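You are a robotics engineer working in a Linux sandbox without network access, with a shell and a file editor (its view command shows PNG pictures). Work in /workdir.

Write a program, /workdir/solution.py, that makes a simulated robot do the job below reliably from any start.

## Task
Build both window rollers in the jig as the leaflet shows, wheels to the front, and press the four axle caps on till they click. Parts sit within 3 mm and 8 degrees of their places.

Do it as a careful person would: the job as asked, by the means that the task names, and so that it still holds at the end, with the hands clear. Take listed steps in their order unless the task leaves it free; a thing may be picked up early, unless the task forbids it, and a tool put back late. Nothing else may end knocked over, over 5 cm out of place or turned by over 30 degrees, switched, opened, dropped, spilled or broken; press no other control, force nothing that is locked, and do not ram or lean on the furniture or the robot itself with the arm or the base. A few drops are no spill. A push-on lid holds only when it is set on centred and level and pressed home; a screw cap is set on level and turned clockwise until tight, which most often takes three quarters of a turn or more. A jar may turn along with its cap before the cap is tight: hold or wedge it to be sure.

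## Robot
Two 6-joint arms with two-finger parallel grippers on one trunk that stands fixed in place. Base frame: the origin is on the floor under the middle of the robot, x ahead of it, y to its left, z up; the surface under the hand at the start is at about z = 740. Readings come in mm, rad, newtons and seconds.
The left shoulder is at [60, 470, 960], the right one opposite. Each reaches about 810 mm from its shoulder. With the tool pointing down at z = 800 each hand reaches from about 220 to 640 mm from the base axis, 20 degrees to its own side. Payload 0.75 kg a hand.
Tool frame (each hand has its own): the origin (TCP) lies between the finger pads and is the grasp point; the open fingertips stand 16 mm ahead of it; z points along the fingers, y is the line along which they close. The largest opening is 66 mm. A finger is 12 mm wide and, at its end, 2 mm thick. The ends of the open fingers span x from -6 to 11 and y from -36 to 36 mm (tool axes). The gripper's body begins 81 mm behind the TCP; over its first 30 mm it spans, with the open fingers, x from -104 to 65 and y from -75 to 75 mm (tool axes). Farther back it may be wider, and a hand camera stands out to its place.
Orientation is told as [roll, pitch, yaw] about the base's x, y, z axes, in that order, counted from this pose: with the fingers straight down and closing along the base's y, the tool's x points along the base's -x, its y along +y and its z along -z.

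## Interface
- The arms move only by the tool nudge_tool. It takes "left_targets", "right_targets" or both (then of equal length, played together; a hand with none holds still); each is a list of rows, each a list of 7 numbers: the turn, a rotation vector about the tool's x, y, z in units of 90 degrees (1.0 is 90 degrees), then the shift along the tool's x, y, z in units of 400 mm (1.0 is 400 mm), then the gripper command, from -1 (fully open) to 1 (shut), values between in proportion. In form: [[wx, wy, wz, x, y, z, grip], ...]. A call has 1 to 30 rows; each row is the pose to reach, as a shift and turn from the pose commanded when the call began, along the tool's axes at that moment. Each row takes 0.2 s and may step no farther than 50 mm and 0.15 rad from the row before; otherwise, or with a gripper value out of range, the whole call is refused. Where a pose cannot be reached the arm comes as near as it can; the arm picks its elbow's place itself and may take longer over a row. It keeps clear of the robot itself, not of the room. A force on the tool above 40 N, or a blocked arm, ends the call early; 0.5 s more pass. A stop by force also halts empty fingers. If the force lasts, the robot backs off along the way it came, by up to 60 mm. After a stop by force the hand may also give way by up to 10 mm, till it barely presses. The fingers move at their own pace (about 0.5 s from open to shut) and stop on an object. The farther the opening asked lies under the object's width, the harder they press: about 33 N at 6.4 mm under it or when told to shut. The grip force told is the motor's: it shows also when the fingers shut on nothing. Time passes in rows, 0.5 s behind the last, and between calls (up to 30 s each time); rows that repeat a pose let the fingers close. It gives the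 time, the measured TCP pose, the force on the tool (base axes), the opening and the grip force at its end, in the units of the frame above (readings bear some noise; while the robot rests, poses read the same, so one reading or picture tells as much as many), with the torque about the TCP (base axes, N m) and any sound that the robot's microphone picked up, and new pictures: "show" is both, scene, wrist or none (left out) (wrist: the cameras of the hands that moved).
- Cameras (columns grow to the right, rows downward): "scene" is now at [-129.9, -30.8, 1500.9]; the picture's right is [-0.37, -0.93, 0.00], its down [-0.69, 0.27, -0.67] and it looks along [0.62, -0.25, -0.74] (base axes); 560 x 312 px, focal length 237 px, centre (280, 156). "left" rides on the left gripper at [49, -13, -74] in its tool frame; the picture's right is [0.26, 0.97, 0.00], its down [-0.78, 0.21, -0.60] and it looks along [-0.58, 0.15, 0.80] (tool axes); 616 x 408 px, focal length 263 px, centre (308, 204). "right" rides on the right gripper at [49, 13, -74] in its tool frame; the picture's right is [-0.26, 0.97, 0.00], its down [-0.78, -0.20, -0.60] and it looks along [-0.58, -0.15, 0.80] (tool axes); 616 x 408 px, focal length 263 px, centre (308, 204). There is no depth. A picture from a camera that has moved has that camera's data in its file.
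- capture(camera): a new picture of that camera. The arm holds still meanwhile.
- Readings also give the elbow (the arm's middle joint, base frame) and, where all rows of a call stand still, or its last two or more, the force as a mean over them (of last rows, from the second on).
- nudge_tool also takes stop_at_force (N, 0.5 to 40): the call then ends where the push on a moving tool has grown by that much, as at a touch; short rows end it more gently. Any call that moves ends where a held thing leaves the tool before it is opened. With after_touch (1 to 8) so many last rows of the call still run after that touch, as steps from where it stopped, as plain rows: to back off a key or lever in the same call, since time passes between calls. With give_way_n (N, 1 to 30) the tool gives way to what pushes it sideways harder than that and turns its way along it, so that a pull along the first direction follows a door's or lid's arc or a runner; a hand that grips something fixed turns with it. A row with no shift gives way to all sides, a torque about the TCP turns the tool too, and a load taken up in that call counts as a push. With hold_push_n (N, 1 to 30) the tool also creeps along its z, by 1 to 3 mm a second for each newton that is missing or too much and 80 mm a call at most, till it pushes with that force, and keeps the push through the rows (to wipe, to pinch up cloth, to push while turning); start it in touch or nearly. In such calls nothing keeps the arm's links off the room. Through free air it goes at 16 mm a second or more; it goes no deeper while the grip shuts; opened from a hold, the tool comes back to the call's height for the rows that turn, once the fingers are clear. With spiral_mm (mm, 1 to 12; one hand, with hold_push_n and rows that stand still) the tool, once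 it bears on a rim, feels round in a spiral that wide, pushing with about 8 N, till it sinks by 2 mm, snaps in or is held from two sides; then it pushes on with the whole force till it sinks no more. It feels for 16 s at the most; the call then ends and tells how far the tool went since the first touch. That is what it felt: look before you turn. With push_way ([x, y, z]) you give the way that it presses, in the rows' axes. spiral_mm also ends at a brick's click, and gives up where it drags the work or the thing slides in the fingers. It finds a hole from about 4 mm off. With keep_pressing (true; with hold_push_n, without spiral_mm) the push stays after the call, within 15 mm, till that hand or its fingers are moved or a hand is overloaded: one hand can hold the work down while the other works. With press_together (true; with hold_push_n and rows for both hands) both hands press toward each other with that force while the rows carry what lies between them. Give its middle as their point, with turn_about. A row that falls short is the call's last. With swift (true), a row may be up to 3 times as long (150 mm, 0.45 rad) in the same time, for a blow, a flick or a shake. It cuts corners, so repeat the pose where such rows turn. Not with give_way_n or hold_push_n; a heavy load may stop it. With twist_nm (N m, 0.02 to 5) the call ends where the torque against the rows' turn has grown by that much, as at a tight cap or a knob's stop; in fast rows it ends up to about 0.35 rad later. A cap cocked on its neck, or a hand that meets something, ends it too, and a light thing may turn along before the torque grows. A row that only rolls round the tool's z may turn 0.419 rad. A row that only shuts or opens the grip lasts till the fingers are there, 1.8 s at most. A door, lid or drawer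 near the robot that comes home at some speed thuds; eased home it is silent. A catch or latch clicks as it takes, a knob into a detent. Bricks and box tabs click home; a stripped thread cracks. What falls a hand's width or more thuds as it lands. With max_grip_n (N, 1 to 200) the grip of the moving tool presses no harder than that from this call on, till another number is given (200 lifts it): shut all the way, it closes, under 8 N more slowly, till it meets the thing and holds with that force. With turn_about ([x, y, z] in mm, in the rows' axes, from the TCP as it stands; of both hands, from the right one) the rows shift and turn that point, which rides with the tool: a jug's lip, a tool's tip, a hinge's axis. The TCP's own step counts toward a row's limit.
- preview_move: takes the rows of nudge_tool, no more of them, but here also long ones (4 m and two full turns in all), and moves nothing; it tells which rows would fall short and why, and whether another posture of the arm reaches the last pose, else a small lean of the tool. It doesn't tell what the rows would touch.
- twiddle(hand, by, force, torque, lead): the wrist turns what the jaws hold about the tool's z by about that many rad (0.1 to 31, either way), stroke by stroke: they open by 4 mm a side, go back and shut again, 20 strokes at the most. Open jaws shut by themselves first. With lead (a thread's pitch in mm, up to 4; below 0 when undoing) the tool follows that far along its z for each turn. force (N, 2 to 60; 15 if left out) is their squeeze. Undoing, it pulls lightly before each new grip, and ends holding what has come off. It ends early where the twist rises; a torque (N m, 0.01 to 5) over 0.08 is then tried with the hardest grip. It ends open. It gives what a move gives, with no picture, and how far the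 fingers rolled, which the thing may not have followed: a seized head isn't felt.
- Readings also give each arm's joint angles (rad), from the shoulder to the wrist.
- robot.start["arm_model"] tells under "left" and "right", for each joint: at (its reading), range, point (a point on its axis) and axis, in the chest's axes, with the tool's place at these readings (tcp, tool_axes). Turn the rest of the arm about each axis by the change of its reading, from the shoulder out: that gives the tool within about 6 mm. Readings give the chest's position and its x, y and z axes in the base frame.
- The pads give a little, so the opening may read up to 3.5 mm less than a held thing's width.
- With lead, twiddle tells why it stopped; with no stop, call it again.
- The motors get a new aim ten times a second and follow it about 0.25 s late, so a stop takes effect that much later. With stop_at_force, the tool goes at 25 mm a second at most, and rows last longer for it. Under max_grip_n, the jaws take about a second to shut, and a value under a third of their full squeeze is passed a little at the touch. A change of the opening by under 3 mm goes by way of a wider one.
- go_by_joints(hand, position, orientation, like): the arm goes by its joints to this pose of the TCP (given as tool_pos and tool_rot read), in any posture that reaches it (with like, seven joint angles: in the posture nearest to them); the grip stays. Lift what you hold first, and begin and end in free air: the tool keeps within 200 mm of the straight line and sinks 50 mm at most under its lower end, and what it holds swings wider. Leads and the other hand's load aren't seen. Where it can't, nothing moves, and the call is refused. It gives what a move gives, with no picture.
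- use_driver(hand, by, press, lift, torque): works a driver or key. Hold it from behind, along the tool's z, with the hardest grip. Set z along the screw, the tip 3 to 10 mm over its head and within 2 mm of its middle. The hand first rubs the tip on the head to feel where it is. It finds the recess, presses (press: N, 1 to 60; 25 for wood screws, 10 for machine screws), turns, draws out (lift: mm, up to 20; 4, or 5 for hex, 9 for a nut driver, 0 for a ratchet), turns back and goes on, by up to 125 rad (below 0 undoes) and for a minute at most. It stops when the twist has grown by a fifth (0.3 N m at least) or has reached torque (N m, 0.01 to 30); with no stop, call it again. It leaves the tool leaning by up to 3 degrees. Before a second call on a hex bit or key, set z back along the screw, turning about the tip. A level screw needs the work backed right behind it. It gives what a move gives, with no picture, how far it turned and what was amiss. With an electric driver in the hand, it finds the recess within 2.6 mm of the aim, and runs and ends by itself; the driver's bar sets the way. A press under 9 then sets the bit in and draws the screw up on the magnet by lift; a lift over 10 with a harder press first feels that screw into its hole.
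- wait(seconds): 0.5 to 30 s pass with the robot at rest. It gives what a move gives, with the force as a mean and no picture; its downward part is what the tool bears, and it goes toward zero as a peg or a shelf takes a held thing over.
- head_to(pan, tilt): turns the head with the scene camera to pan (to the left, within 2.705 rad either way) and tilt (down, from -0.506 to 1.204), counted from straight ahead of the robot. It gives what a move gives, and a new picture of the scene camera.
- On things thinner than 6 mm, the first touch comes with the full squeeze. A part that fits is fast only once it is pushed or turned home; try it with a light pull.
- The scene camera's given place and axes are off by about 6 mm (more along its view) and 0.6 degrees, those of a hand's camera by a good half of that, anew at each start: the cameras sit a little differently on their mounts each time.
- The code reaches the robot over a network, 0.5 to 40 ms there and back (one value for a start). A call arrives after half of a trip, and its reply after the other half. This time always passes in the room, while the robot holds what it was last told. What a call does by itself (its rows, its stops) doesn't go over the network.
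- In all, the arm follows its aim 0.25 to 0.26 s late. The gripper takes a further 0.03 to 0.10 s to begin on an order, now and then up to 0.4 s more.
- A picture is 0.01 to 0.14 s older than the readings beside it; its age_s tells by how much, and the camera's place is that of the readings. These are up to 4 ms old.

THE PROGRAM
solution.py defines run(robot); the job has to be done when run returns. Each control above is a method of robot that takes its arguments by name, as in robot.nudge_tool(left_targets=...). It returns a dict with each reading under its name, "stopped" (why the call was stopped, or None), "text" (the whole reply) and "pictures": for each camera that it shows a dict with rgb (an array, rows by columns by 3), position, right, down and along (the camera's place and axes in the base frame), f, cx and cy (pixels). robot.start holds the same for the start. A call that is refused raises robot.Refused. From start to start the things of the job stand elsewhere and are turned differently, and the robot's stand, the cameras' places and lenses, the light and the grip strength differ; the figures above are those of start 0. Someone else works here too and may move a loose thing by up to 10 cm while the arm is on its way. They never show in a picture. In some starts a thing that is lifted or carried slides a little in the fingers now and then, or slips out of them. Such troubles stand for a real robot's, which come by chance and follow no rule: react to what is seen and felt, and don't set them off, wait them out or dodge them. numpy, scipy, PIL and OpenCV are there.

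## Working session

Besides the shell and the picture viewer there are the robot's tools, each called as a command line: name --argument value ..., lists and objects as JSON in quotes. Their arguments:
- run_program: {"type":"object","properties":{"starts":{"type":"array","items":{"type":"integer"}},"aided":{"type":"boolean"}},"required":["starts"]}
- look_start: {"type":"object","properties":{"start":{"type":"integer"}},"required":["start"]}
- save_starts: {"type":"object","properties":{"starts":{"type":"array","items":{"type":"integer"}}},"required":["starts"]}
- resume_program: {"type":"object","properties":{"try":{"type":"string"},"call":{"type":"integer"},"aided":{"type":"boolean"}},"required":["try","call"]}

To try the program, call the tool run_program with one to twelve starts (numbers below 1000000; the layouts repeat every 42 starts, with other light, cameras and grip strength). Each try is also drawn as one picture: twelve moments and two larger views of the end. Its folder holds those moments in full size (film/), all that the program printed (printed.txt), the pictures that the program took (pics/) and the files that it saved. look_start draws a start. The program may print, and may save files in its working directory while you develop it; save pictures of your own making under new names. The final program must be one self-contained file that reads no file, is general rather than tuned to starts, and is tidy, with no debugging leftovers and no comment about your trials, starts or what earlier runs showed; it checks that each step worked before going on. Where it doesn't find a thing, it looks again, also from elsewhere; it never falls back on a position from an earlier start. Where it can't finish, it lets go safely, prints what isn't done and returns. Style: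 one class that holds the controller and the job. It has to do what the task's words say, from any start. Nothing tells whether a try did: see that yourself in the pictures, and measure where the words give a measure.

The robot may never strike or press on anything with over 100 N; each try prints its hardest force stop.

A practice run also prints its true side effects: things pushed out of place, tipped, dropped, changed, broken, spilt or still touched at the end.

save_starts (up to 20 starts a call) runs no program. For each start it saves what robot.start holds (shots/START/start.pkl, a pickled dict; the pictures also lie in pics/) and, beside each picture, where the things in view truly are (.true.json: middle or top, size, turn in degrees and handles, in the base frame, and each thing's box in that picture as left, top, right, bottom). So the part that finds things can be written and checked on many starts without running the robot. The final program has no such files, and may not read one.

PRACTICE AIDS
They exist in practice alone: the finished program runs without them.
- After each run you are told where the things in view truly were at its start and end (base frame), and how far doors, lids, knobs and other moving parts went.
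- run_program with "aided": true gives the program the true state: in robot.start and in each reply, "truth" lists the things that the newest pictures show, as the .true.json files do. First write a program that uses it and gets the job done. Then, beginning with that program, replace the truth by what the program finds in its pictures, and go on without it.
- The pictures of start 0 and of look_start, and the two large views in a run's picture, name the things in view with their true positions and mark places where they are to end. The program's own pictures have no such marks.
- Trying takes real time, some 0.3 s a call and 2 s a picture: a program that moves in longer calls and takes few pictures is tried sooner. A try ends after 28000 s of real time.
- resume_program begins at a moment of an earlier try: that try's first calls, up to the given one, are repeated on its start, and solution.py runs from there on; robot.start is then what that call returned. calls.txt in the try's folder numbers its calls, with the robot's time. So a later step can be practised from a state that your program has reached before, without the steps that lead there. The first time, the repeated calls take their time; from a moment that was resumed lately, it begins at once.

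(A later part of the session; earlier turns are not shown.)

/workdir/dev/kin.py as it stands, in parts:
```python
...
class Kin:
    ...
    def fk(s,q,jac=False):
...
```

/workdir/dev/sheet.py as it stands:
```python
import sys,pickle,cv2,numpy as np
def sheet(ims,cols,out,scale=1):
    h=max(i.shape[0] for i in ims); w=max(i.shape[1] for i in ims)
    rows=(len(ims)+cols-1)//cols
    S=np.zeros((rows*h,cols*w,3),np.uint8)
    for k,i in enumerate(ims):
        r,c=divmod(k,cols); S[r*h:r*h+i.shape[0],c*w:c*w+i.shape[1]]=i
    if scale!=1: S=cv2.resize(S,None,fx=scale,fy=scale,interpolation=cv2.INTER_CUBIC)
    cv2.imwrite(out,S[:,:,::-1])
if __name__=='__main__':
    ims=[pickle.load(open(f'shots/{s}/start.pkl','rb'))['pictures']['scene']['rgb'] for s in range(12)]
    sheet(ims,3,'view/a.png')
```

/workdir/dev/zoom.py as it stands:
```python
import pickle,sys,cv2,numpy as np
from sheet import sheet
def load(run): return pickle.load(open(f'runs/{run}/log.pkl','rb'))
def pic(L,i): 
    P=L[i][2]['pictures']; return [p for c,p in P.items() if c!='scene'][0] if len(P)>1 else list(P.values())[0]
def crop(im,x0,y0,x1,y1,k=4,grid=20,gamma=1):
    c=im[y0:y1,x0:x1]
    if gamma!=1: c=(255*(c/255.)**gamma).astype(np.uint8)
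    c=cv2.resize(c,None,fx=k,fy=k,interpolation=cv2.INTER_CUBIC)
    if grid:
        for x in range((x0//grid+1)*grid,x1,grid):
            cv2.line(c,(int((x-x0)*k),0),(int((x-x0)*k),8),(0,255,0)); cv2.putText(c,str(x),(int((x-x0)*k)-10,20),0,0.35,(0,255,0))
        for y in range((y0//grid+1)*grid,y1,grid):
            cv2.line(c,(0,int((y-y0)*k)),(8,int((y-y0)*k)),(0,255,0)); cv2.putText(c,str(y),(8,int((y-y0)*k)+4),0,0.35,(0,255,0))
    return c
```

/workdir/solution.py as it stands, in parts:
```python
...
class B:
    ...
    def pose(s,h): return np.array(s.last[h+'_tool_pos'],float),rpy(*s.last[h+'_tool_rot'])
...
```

View /workdir/view/a.png

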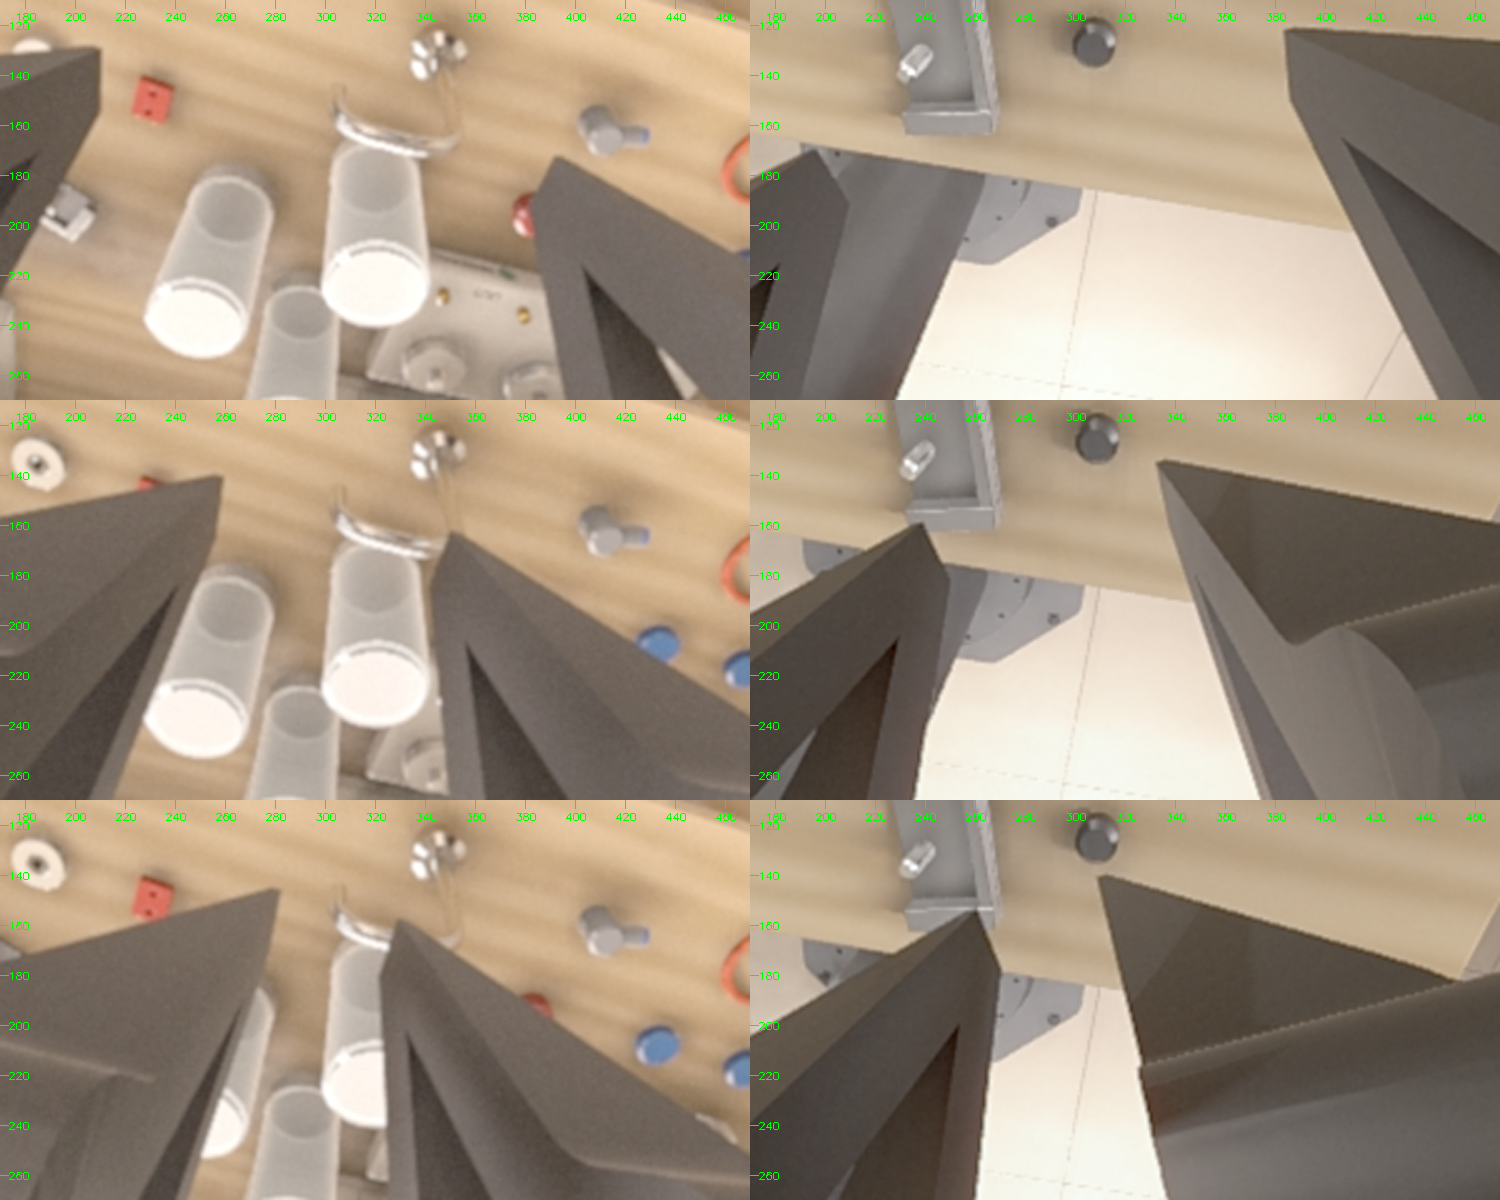

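```bash
cd /workdir && cat > dev/v1.py <<'E'
from zoom import *
L=load('008_start0')
ims=[]
for i,l in enumerate(L):
    if l[0]=='capture': ims.append(crop(pic(L,i)['rgb'],0,0,616,408,1.25,gamma=.5,grid=50))
sheet(ims,2,'view/a.png')
E
python3 dev/v1.py; cat runs/007_start0/calls.txt | head -20; cat runs/007_start0/printed.txt | head -30
```

```text
1 2.0 s nudge_tool
2 5.2 s go_by_joints
3 6.7 s wait
4 11.2 s wait
5 18.7 s wait
6 19.5 s nudge_tool
7 20.2 s nudge_tool
8 20.9 s nudge_tool
9 21.6 s nudge_tool
10 22.4 s nudge_tool
11 23.1 s nudge_tool
12 23.8 s nudge_tool
13 24.6 s nudge_tool
14 25.3 s nudge_tool
15 26.0 s nudge_tool
16 26.8 s nudge_tool
17 27.5 s nudge_tool
18 28.2 s nudge_tool
19 28.9 s nudge_tool
20 29.7 s nudge_tool
1 2.0 cmd [ 330.  330. 1050.] pos [ 331.9  329.9 1047.8] dq mrad [-3.  4.  3. -0. -8.  1.] F [4.7, -2.3, 0.6] fk [-0.4  0.3 -0. ] 
ik [ 0.69  0.9   0.    1.01 -0.21  0.63 -2.81] True
2 5.2 cmd [590. -60. 840.] pos [586.2 -64.8 828.1] dq mrad [-1.  8. 16.  4.  6.  2.] F [-5.5, -5.0, 1.5] fk [-0.8  0.4 -0.5] 
3 6.7 cmd [590. -60. 840.] pos [586.2 -64.4 827.8] dq mrad [-1.  8. 14.  2.  6.  2.] F [-6.0, -4.2, 1.0] fk [-0.2  0.2  0.6] 
4 11.2 cmd [590. -60. 840.] pos [586.5 -64.  827.9] dq mrad [-1. 10. 12.  2.  6.  2.] F [-4.0, -3.8, 1.2] fk [-0.3 -0.  -0. ] 
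5 18.7 cmd [590. -60. 840.] pos [586.9 -63.3 827.9] dq mrad [-1. 11.  9.  0.  4.  2.] F [-3.2, -1.5, 1.9] fk [ 0.2 -0.2  0.8] 
6 19.5 cmd [590.  -60.  844.5] pos [586.6 -63.5 827.7] dq mrad [-1. 18. 12. -0. -3.  3.] F [-0.6, -1.4, -0.8] fk [ 0.1 -0.1  0.7] 
7 20.2 cmd [590. -60. 849.] pos [585.9 -64.2 827.1] dq mrad [-1. 24. 15. -3. -5.  4.] F [1.5, 1.5, -1.9] fk [ 0.1 -0.3  0.6] 
8 20.9 cmd [590.  -60.  853.5] pos [584.5 -65.5 826.6] dq mrad [-1. 30. 19. -2. -1.  2.] F [0.3, -0.9, -1.7] fk [-0.3 -0.6 -0.5] 
9 21.6 cmd [590. -60. 858.] pos [584.4 -65.7 827.8] dq mrad [-1. 35. 16. -3. -1.  3.] F [-1.6, -0.8, -2.3] fk [-0.1 -0.4  0.2] 
10 22.4 cmd [590.  -60.  862.5] pos [583.8 -66.1 827.7] dq mrad [-1. 41. 20. -3. -4.  6.] F [-0.2, -0.6, -3.3] fk [-0.2 -0.6 -0. ] 
11 23.1 cmd [590. -60. 858.] pos [584.3 -65.7 828.8] dq mrad [-1. 35. 13. -1.  4.  3.] F [2.0, 1.2, -1.8] fk [-0.1 -0.4 -0.1] 
12 23.8 cmd [590.  -60.  853.5] pos [585.5 -64.3 830.1] dq mrad [-1. 29. 10. -0.  6.  0.] F [3.5, 1.9, -1.2] fk [-0.2 -0.9 -0.6] 
13 24.6 cmd [590. -60. 849.] pos [586.7 -63.2 831.1] dq mrad [-1. 23.  6.  2.  4. -3.] F [4.8, 3.9, -0.1] fk [-0.1 -0.4 -0.3] 
14 25.3 cmd [590.  -60.  844.5] pos [587.4 -62.5 831.6] dq mrad [-1. 17.  3.  3.  6. -4.] F [2.6, 2.4, 0.3] fk [ 0.1 -0.4 -0. ] 
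15 26.0 cmd [590. -60. 840.] pos [588.2 -61.9 831.7] dq mrad [-1. 10.  3.  4.  6. -3.] F [2.4, 2.1, 1.6] fk [-0.3 -0.4 -0.3] 
16 26.8 cmd [590.  -60.  835.5] pos [588.1 -61.9 830. ] dq mrad [-1.  3.  6.  3.  5. -2.] F [0.9, 0.9, 1.7] fk [ 0.1 -0.3  0.3] 
17 27.5 cmd [590. -60. 831.] pos [588.2 -62.3 824.3] dq mrad [-1.  6.  4.  3.  9. -2.] F [0.9, -0.1, 2.9] fk [-0.3 -0.4 -0.1] 
18 28.2 cmd [590.  -60.  826.5] pos [588.  -62.1 820.1] dq mrad [-1.  6.  3.  4.  9. -3.] F [0.6, -0.5, 2.2] fk [ 0.1 -0.4  0.1] 
19 28.9 cmd [590. -60. 822.] pos [588.3 -62.2 815.1] dq mrad [-1.  8.  1.  3.  9. -2.] F [-0.4, -0.2, 1.8] fk [-0.1 -0.3  0. ] 
20 29.7 cmd [590.  -60.  817.5] pos [587.9 -62.2 811.1] dq mrad [-1.  6.  6.  2.  7. -1.] F [1.9, 1.3, 1.9] fk [-0.2 -0.6 -0.4] 
21 30.4 cmd [590. -60. 822.] pos [587.5 -62.6 809.9] dq mrad [-1. 13. 10. -0. -4.  5.] F [1.0, 0.6, 0.0] fk [-0.2 -0.5 -0.1] 
22 31.1 cmd [590.  -60.  826.5] pos [586.6 -63.6 809.2] dq mrad [-1. 20. 12. -3. -3.  6.] F [1.7, 2.0, -0.8] fk [-0.2 -0.7 -0.4] 
23 31.9 cmd [590. -60. 831.] pos [585.1 -64.9 808.1] dq mrad [-1. 27. 14. -3. -1.  5.] F [0.9, -0.4, -2.1] fk [-0.1 -0.6 -0.5] 
24 32.6 cmd [590.  -60.  835.5] pos [583.7 -65.8 807.3] dq mrad [ 1. 32. 16. -2. -0.  4.] F [-1.2, -0.8, -2.5] fk [-0.7  0.5  0.5] 
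25 33.3 cmd [590. -60. 840.] pos [582.8 -66.4 807.2] dq mrad [ 1. 39. 17. -3. -1.  7.] F [-0.2, 0.2, -3.4] fk [-0.5  0.4  0.4] 
26 34.0 cmd [592. -60. 840.] pos [584.2 -65.2 810.2] dq mrad [ 3. 32. 23. -5. -4.  7.] F [-0.5, 0.0, -2.5] fk [-0.7  0.3 -0.1] 
27 34.8 cmd [594. -60. 840.] pos [587. -63. 817.] dq mrad [ 5. 24. 17. -3. -0.  7.] F [-2.6, -2.5, -0.2] fk [-0.8  0.8  0.6] 
28 35.5 cmd [596. -60. 840.] pos [588.8 -63.6 818.9] dq mrad [ 2. 17. 25. -4. -2.  6.] F [-3.6, -3.1, -1.9] fk [ 0.2 -1.2  0.1] 
29 36.2 cmd [598. -60. 840.] pos [592.3 -62.6 825.5] dq mrad [ 3.  9. 21. -3. -1.  4.] F [-6.0, -5.2, 1.2] fk [-0.2 -0.   0.4] 
```

View /workdir/view/a.png

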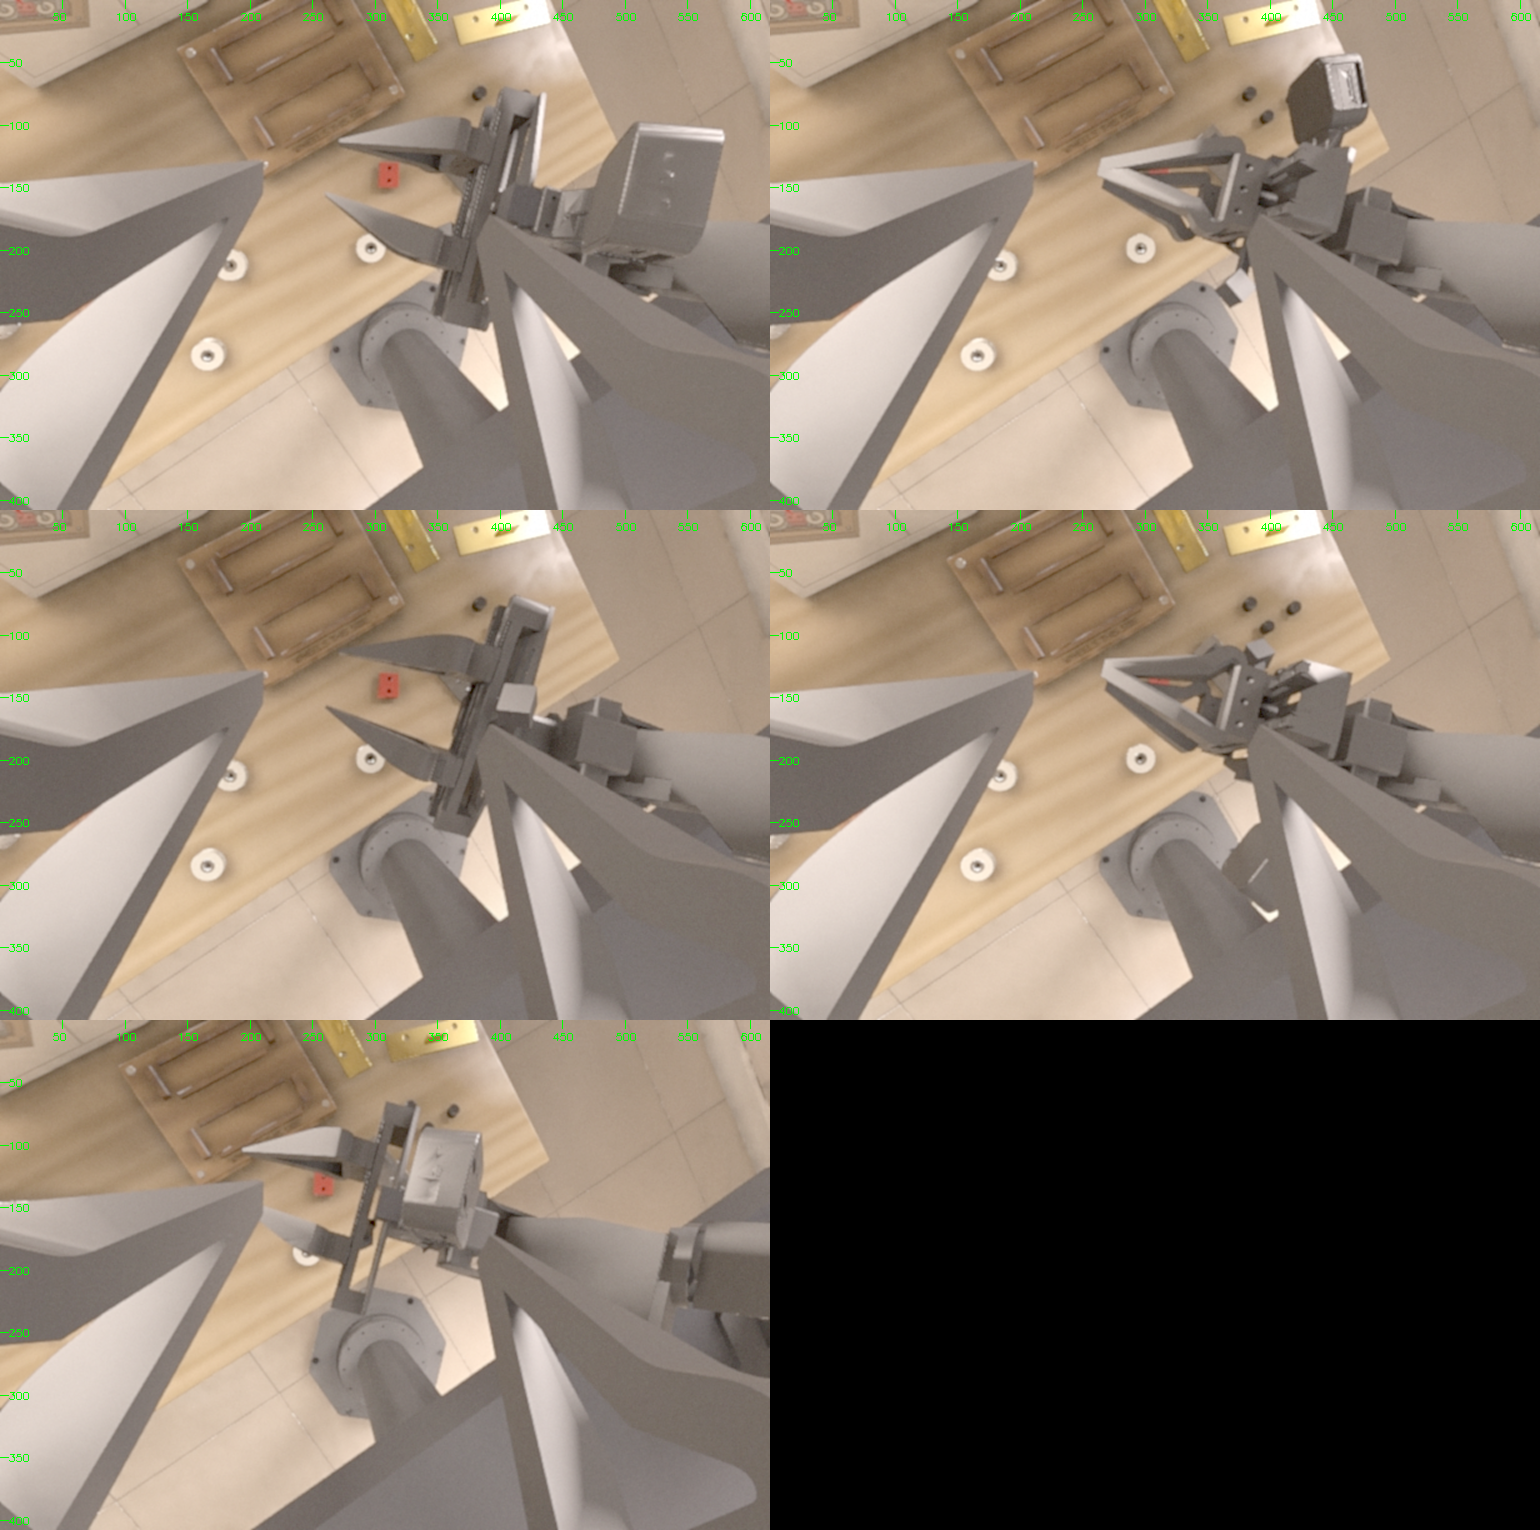

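```bash
cd /workdir && df -h . | tail -1 && cat > dev/v1.py <<'E'
from zoom import *
from kin import *
np.set_printoptions(suppress=True,precision=3,linewidth=160)
d=pickle.load(open('shots/0/start.pkl','rb'))
print(d.keys())
for h in('left','right'):
    print(d['arm_model'][h])
    k=Kin(d['arm_model'][h],np.array(d['chest position']))
    p,R,J,P=k.fk(np.zeros(7),True); print(p,R,P,J[3:].T,sep='\n')
for s in range(0,44,4):
    d=pickle.load(open(f'shots/{s}/start.pkl','rb')); print(d['chest position'],d['chest axes'],d['arm_model']['left']['point'][:2],d['left_tool_pos'],d['left_tool_rot'],d['right_tool_pos'],d['right_tool_rot'])
E
python3 dev/v1.py
```

```text
/dev/vda        252G  1.6G   80G   2% /
dict_keys(['stopped', 'text', 'clock', 'left_tool_pos', 'left_tool_rot', 'left_contact_force', 'left_torque', 'left_grip_width', 'left_gripper_force', 'left_joint angles', 'left_elbow', 'right_tool_pos', 'right_tool_rot', 'right_contact_force', 'right_torque', 'right_grip_width', 'right_gripper_force', 'right_joint angles', 'right_elbow', 'chest position', 'chest axes', 'head pan, tilt', 'pictures', 'arm_model'])
{'at': [0.76271, 0.35343, 0.0, 1.43728, -0.00035, 1.36642, 0.75887], 'range': [[-3.05433, 3.05433], [-1.81514, 1.22173], [0.0, 0.0], [0.03491, 3.10669], [-3.05433, 3.05433], [-1.8326, 2.19911], [-3.05433, 3.05433]], 'point': [[60.0, 470.0, -48.1], [60.0, 470.0, 0.0], [60.0, 470.0, 0.0], [175.4, 359.7, 260.9], [316.6, 224.8, 217.2], [387.1, 157.4, 195.4], [386.0, 158.5, 90.7]], 'axis': [[0.0, 0.0, -1.0], [0.6909, 0.723, 0.0], [0.0, 0.0, 0.0], [0.6909, 0.723, 0.0], [-0.7056, 0.6742, 0.2181], [0.6909, 0.7229, 0.0003], [0.011, -0.0109, 0.9999]], 'slides': [False, False, False, False, False, False, False], 'tcp': [385.0, 159.6, -4.3], 'tool_axes': [[-0.9999, 0.0031,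 0.0103], [0.0032, 0.9999, 0.0109], [-0.0102, 0.0109, -0.9999]]}
[ 119.19   469.95  1759.904]
[[ 1.     0.001 -0.001]
 [-0.001  1.    -0.   ]
 [ 0.001  0.     1.   ]]
[[  59.8    469.9    912.   ]
 [  59.8    469.9    960.1  ]
 [ 119.266  469.884 1260.126]
 [ 119.313  469.906 1460.239]
 [ 119.311  469.884 1560.181]
 [ 119.24   469.888 1664.892]]
[[ 0.  0. -1.]
 [-0.  1.  0.]
 [-0.  1. -0.]
 [ 0. -0. -1.]
 [ 0.  1.  0.]
 [ 0.  0. -1.]]
{'at': [0.60563, 0.22794, 0.0, 1.47393, -0.00017, 1.4563, 0.60057], 'range': [[-3.05433, 3.05433], [-1.81514, 1.22173], [0.0, 0.0], [0.03491, 3.10669], [-3.05433, 3.05433], [-1.8326, 2.19911], [-3.05433, 3.05433]], 'point': [[60.0, -470.0, -48.0], [60.0, -470.0, 0.0], [60.0, -470.0, 0.0], [163.4, -398.4, 278.8], [326.4, -285.5, 252.7], [407.9, -229.1, 239.6], [406.5, -230.1, 134.9]], 'axis': [[0.0, 0.0, 1.0], [-0.5693, 0.8221, 0.0], [0.0, 0.0, 0.0], [-0.5693, 0.8221, 0.0], [0.8151, 0.5644, -0.1306], [-0.5693, 0.8221, -0.0001], [-0.0135, -0.0095, -0.9999]], 'slides': [False, False, False, False, False, False, False], 'tcp': [405.3, -231.0, 39.9], 'tool_axes': [[-0.9999, -0.0043, 0.0128], [-0.0044, 0.9999, -0.0094], [-0.0127, -0.0095, -0.9999]]}
[ 119.206 -470.131 1759.801]
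[[ 1.    -0.001 -0.001]
 [ 0.001  1.    -0.   ]
 [ 0.001  0.     1.   ]]
[[  59.8   -470.1    912.1  ]
 [  59.8   -470.1    960.1  ]
 [ 119.316 -470.101 1260.109]
 [ 119.277 -470.082 1460.101]
 [ 119.311 -470.113 1560.075]
 [ 119.295 -470.129 1664.789]]
[[ 0.  0.  1.]
 [-0.  1.  0.]
 [-0.  1. -0.]
 [-0. -0.  1.]
 [-0.  1.  0.]
 [-0. -0.  1.]]
[-0.2, -0.1, 960.1] [[1.0, 0.0, 0.0], [0.0, 1.0, 0.0], [0.0, 0.0, 1.0]] [[60.0, 470.0, -48.1], [60.0, 470.0, 0.0]] [385.1, 159.5, 955.8] [0.011, 0.01, -0.003] [405.4, -231.2, 999.7] [-0.009, 0.012, 0.004]
[-0.0, 0.1, 960.0] [[1.0, 0.0004, 0.0], [-0.0004, 1.0, 0.0], [0.0, 0.0, 1.0]] [[60.0, 470.0, -48.0], [60.0, 470.0, 0.0]] [369.3, 194.3, 1028.6] [0.011, 0.011, -0.002] [335.6, -107.2, 1041.1] [-0.014, 0.009, 0.005]
[-0.1, -0.0, 959.9] [[1.0, 0.0, 0.0], [0.0, 1.0, 0.0], [0.0, 0.0, 1.0]] [[60.0, 470.0, -48.0], [60.0, 470.0, 0.0]] [370.5, 192.7, 988.0] [0.012, 0.012, -0.004] [330.2, -123.2, 981.9] [-0.012, 0.011, 0.004]
[-0.1, -0.0, 960.0] [[1.0, 0.0, 0.0], [0.0, 1.0, 0.0], [0.0, 0.0, 1.0]] [[60.0, 470.0, -48.0], [60.0, 470.0, 0.0]] [346.2, 233.4, 1075.5] [0.009, 0.009, -0.002] [350.3, -39.4, 989.5] [-0.014, 0.011, 0.004]
[0.1, -0.2, 960.0] [[1.0, 0.0, 0.0], [0.0, 1.0, 0.0], [0.0, 0.0, 1.0]] [[60.0, 470.0, -48.0], [60.0, 470.0, 0.0]] [376.3, 179.0, 979.4] [0.011, 0.012, -0.001] [328.4, -128.1, 1030.7] [-0.012, 0.011, 0.004]
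[0.0, 0.0, 960.1] [[1.0, 0.0, 0.0], [0.0, 1.0, 0.0], [0.0, 0.0, 1.0]] [[60.0, 470.0, -48.0], [60.0, 470.0, 0.0]] [324.7, 139.4, 1025.7] [0.012, 0.009, -0.001] [383.9, -161.0, 984.9] [-0.012, 0.012, 0.007]
[0.0, -0.1, 959.9] [[1.0, 0.0, 0.0], [0.0, 1.0, 0.0], [0.0, 0.0, 1.0]] [[60.0, 470.0, -48.0], [60.0, 470.0, 0.0]] [326.5, 358.0, 1039.7] [0.007, 0.014, -0.002] [349.9, -33.8, 954.1] [-0.016, 0.011, 0.005]
[0.2, -0.2, 959.9] [[1.0, 0.0, 0.0], [0.0, 1.0, 0.0], [0.0, 0.0, 1.0]] [[60.0, 470.0, -48.0], [60.0, 470.0, 0.0]] [363.0, 205.4, 1014.2] [0.01, 0.014, -0.004] [343.0, -79.5, 1003.5] [-0.012, 0.009, 0.005]
[0.0, -0.0, 960.0] [[1.0, 0.0, 0.0], [0.0, 1.0, 0.0], [0.0, 0.0, 1.0]] [[60.0, 470.0, -48.0], [60.0, 470.0, 0.0]] [403.0, 241.5, 1016.4] [0.009, 0.014, -0.003] [342.2, -84.2, 989.5] [-0.014, 0.009, 0.004]
[0.1, 0.0, 959.9] [[1.0, 0.0004, 0.0], [-0.0004, 1.0, 0.0], [0.0, 0.0, 1.0]] [[60.0, 470.0, -48.1], [60.0, 470.0, 0.0]] [398.6, 320.4, 1060.0] [0.007, 0.014, 0.0] [285.7, -36.9, 1045.3] [-0.016, 0.009, 0.007]
[0.0, 0.0, 960.2] [[1.0, 0.0, 0.0], [0.0, 1.0, 0.0], [0.0, 0.0, 1.0]] [[60.0, 470.0, -48.1], [60.0, 470.0, 0.0]] [476.7, 354.8, 986.6] [0.005, 0.016, -0.002] [282.4, -53.8, 954.6] [-0.014, 0.008, 0.005]
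```

```bash
mkdir -p /workdir/src && cd /workdir && cat > src/kin.py <<'E'
import numpy as np
import cv2
from scipy.spatial.transform import Rotation

TABLE = 740.0
HANDS = ('left', 'right')
SHOULDER = {'left': np.array([60.0, 470.0, 960.0]), 'right': np.array([60.0, -470.0, 960.0])}
SENSE = {'left': np.array([-1, 1, 1, -1, 1, -1]), 'right': np.ones(6)}
UPPER, BEND, FORE, HAND = np.hypot(59.55, 300.0), np.arctan2(59.55, 300.0), 300.0, 199.75
DOWN = np.diag([-1.0, 1.0, -1.0])


def about(axis, angle):
    angle = np.asarray(angle, float)
    i, j = (axis + 1) % 3, (axis + 2) % 3
    rot = np.zeros(angle.shape + (3, 3))
    rot[..., axis, axis] = 1
    rot[..., i, i] = rot[..., j, j] = np.cos(angle)
    rot[..., j, i] = np.sin(angle)
    rot[..., i, j] = -np.sin(angle)
    return rot


def frame(rot, pos):
    rot, pos = np.asarray(rot, float), np.asarray(pos, float)
    out = np.zeros(np.broadcast_shapes(rot.shape[:-2], pos.shape[:-1]) + (4, 4))
    out[..., :3, :3], out[..., :3, 3], out[..., 3, 3] = rot, pos, 1
    return out


def turn(vector):
    return cv2.Rodrigues(np.asarray(vector, float))[0]


def turn_of(rot):
    return Rotation.from_matrix(rot).as_rotvec()


def forward(hand, q):
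    """Tool pose and, for each joint, a point on its axis and the axis."""
    yaw = about(2, q[0])
    arm = yaw @ about(1, q[1] + q[2])
    rolled = arm @ about(2, q[3])
    rot = rolled @ about(1, q[4]) @ about(2, q[5])
    elbow = SHOULDER[hand] + UPPER * (yaw @ about(1, q[1] + BEND))[:, 2]
    wrist = elbow + FORE * arm[:, 2]
    points = np.array([SHOULDER[hand], SHOULDER[hand], elbow, wrist, wrist, wrist])
    axes = np.array([yaw[:, 2], yaw[:, 1], yaw[:, 1], arm[:, 2], rolled[:, 1], rot[:, 2]])
    return frame(rot, wrist + HAND * rot[:, 2]), points, axes


def inverse(hand, pose):
    """Joint angles (elbow up, wrist bent forward) of one or many poses; NaN where too far."""
    wrist = pose[..., :3, 3] - HAND * pose[..., :3, 2] - SHOULDER[hand]
    cosine = ((wrist ** 2).sum(-1) - UPPER ** 2 - FORE ** 2) / (2 * UPPER * FORE)
    fold = np.arccos(np.where(np.abs(cosine) <= 1, cosine, np.nan))
    yaw = np.arctan2(wrist[..., 1], wrist[..., 0])
    pitch = (np.arctan2(np.hypot(wrist[..., 0], wrist[..., 1]), wrist[..., 2])
             - np.arctan2(FORE * np.sin(fold), UPPER + FORE * np.cos(fold)))
    rest = np.swapaxes(about(2, yaw) @ about(1, pitch + fold), -1, -2) @ pose[..., :3, :3]
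    return np.stack([yaw, pitch - BEND, fold + BEND, np.arctan2(rest[..., 1, 2], rest[..., 0, 2]),
                     np.arccos(np.clip(rest[..., 2, 2], -1, 1)),
                     np.arctan2(rest[..., 2, 1], -rest[..., 2, 0])], -1)


def leaning(azimuth, lean):
    """Tool axes with the fingers leaning toward the azimuth and the camera on their upper side."""
    return about(2, azimuth) @ about(1, -np.asarray(lean)) @ np.diag([1.0, -1.0, -1.0])


def read_pose(reply, hand):
    return frame(Rotation.from_euler('xyz', reply[hand + '_tool_rot']).as_matrix() @ DOWN, reply[hand + '_tool_pos'])
E
cat > dev/logw.py <<'E'


import pickle as _pickle, time as _time


class _Logged:
    def __init__(s, robot):
        s._r = robot; s.start = robot.start; s.Refused = robot.Refused
        s._f = open('log.pkl', 'wb'); s._t = _time.time(); s._put('start', {}, robot.start)
    def _put(s, name, k, o):
        o = dict(o)
        if o.get('pictures'):
            o['pictures'] = {c: {**p, 'rgb': cv2.imencode('.png', p['rgb'])[1]} for c, p in o['pictures'].items()}
        o['real'] = _time.time() - s._t; o['cpu'] = _time.process_time()
        _pickle.dump((name, k, o), s._f); s._f.flush()
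    def __getattr__(s, name):
        def call(**k):
            o = getattr(s._r, name)(**k); s._put(name, k, o); return o
        return call


_run = run


def run(robot):
    _run(_Logged(robot))
E
cat > dev/collect.py <<'E'


class C:
    def __init__(s, robot):
        s.r = robot; s.last = robot.start; s.grip = {h: -1.0 for h in HANDS}; s.cmd = {}
    def call(s, name, **k):
        o = getattr(s.r, name)(**k)
        if 'clock' in o: s.last = o
        return o
    def sync(s, h, q):
        T = forward(h, q)[0]; r = q * SENSE[h]
        s.call('go_by_joints', hand=h, position=T[:3, 3].tolist(), orientation=Rotation.from_matrix(T[:3, :3] @ DOWN).as_euler('xyz').tolist(), like=[*r[:2].tolist(), 0.0, *r[2:].tolist()])
        s.cmd[h] = np.array(q)
    def go(s, h, q, hold=2, **k):
        q0 = s.cmd[h]
        for n in range(1, 200):
            Ts = [forward(h, q0 + (q - q0) * i / n)[0] for i in range(n + 1)]
            if all(np.linalg.norm(a[:3, 3] - b[:3, 3]) < 45 and np.linalg.norm(turn_of(a[:3, :3].T @ b[:3, :3])) < .125 for a, b in zip(Ts, Ts[1:])): break
        i = 0
        while i < n:
            j = min(n, i + 10); rows = []
            for T in Ts[i + 1:j + 1]:
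                D = np.linalg.inv(Ts[i]) @ T
                rows.append([*(turn_of(D[:3, :3]) / (np.pi / 2)).tolist(), *(D[:3, 3] / 400).tolist(), s.grip[h]])
            if j == n: rows += [rows[-1]] * hold
            o = s.call('nudge_tool', **{h + '_targets': rows}, **(k if j == n else {}))
            if o['stopped'] or 'reach' in o['text']: print('!!', o['text'])
            i = j
        s.cmd[h] = np.array(q); o['qcmd'] = q
        qr = np.delete(o[h + '_joint angles'], 2) * SENSE[h]
        print('Q', h, *q.round(4), *np.sign(q - q0).astype(int), *(q - q0).round(3), *(1000 * (qr - q)).round(1), *(1000 * (inverse(h, read_pose(o, h)) - q)).round(1))
    def safe(s, h, a, b, xmax):
        for t in np.linspace(0, 1, 25):
            T = forward(h, a + (b - a) * t)[0]
            P = np.array([[0, 40, 16], [0, -40, 16], [-104, 25, -97], [-104, -25, -97], [65, 0, -70], [0, 75, -81], [0, -75, -81]]) @ T[:3, :3].T + T[:3, 3]
            if P[:, 2].min() < 800 or P[:, 0].max() > xmax + 70: return False
            if ((P[:, 1] > 290) & (P[:, 2] < 900)).any() or ((P[:, 0] < 220) & (P[:, 2] < 880)).any(): return False
        return True


def run(robot):
    c = C(robot); rng = np.random.default_rng(int(abs(robot.start['left_tool_pos'][1]) * 10))
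    park = {h: inverse(h, frame(DOWN, [330, SHOULDER[h][1], 1030])) for h in HANDS}
    for h in HANDS: c.sync(h, park[h])
    for h in HANDS:
        sg = 1 if h == 'right' else -1
        c.go(h, inverse(h, frame(leaning(sg * 1.4, .25), [380, -sg * 200, 1030])))
        c.go(h, inverse(h, frame(leaning(sg * .2, .2), [400, -sg * 130, 1000])), show='wrist')
        for g in (-.3, .1, .55, -1):
            c.grip[h] = g; c.go(h, c.cmd[h], hold=3, show='wrist')
        n = 0
        while n < 16:
            R = leaning(rng.uniform(-np.pi, np.pi), rng.uniform(0, .7))
            p = np.array([rng.uniform(330, 560), rng.uniform(-300, 120) * sg, rng.uniform(820, 960)])
            look = p + R @ [48, 0, -74]; d = R @ [-.58, 0, .8]; hit = look + d * (740 - look[2]) / d[2]
            q = inverse(h, frame(R, p))
            if not (q[2] > .45 and .25 < q[4] < 2 and abs(q[5]) < 2.95 and abs(q[3]) < 2.2 and q[1] < 1.15 and 380 < hit[0] < 580 and abs(hit[1]) < 200): continue
            if not c.safe(h, c.cmd[h], q, 485): continue
            c.go(h, q, show='wrist'); n += 1
        T = forward(h, c.cmd[h])[0]; up = c.cmd[h].copy(); up[1] -= .4
        c.go(h, up); c.go(h, park[h])
E
cat src/kin.py dev/collect.py dev/logw.py > solution.py
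cat > dev/v1.py <<'E'
import sys; sys.path.insert(0,'src')
exec(open('src/kin.py').read())
import pickle
np.set_printoptions(suppress=True,precision=3,linewidth=160)
L=pickle.load(open('runs/006_start6/log.pkl','rb'))
for l in L[:22:2]:
    o=l[2]
    if 'clock' not in o: continue
    for h in HANDS:
        q=np.delete(o[h+'_joint angles'],2)*SENSE[h]; T=read_pose(o,h)
        print(h,1000*(inverse(h,T)-q),forward(h,q)[0][:3,3]-T[:3,3])
E
python3 dev/v1.py | head -30
```

```text
left [-0.917 -1.032  0.572  0.42  -0.472 -1.725] [ 0.287  0.113 -0.254]
right [-0.298 -0.095 -1.014 -0.847  0.49   0.621] [-0.296  0.111 -0.345]
left [-0.163 -0.665  0.317  0.536 -0.324 -1.918] [ 0.031 -0.08  -0.108]
right [ 0.895  0.476 -0.381  0.01   0.43   0.356] [ 0.357 -0.348  0.16 ]
left [-2.028 -1.835  1.509  0.535 -0.346 -1.782] [ 0.611  0.265 -0.108]
right [ 1.222  1.177 -1.34  -0.226  1.407 -0.005] [ 0.376 -0.433  0.254]
left [-1.15   0.467 -0.464  1.628  1.113 -0.863] [ 0.085 -0.013  0.006]
right [-1.937 -0.419 -1.023  1.945  0.117 -0.583] [-0.773  0.421 -0.546]
left [-1.014 -0.72   0.412  1.628 -0.574 -0.728] [ 0.029 -0.032 -0.094]
right [0.529 0.049 0.076 0.609 1.395 0.418] [0.407 0.031 0.174]
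left [-0.144 -0.653  1.716  0.289 -1.729  1.218] [ 0.068 -0.05   0.315]
right [-1.443 -0.401 -0.462  2.981 -0.091 -3.245] [-0.283  0.084 -0.223]
left [-0.586  1.136  0.595  0.291 -1.4    0.767] [-0.172  0.222  0.524]
right [ 1.232  0.422 -0.959  3.251  0.136 -1.194] [ 0.416 -0.469  0.123]
left [-0.735  0.811  0.258  0.291 -0.738  0.613] [-0.072  0.222  0.324]
right [-0.336 -0.759  0.712  1.493 -0.072 -0.316] [ 0.084  0.243 -0.071]
left [-0.442  0.646  0.091  0.291 -0.405  0.903] [-0.072  0.122  0.224]
right [-0.906  1.206 -1.127  0.734  0.864  0.834] [-0.374  0.233  0.365]
left [   0.182    0.138   -0.618 3138.476 1369.531 3142.286] [ 0.192 -0.119  0.131]
right [-0.299 -0.325  0.014  1.018  0.148  0.745] [ 0.046  0.062 -0.07 ]
left [  -1.132   -0.219   -0.324 3139.285 1153.534 3143.124] [ 0.517  0.366 -0.052]
right [-0.556  0.473 -0.157  0.873 -0.518  0.829] [-0.117 -0.009  0.218]
```

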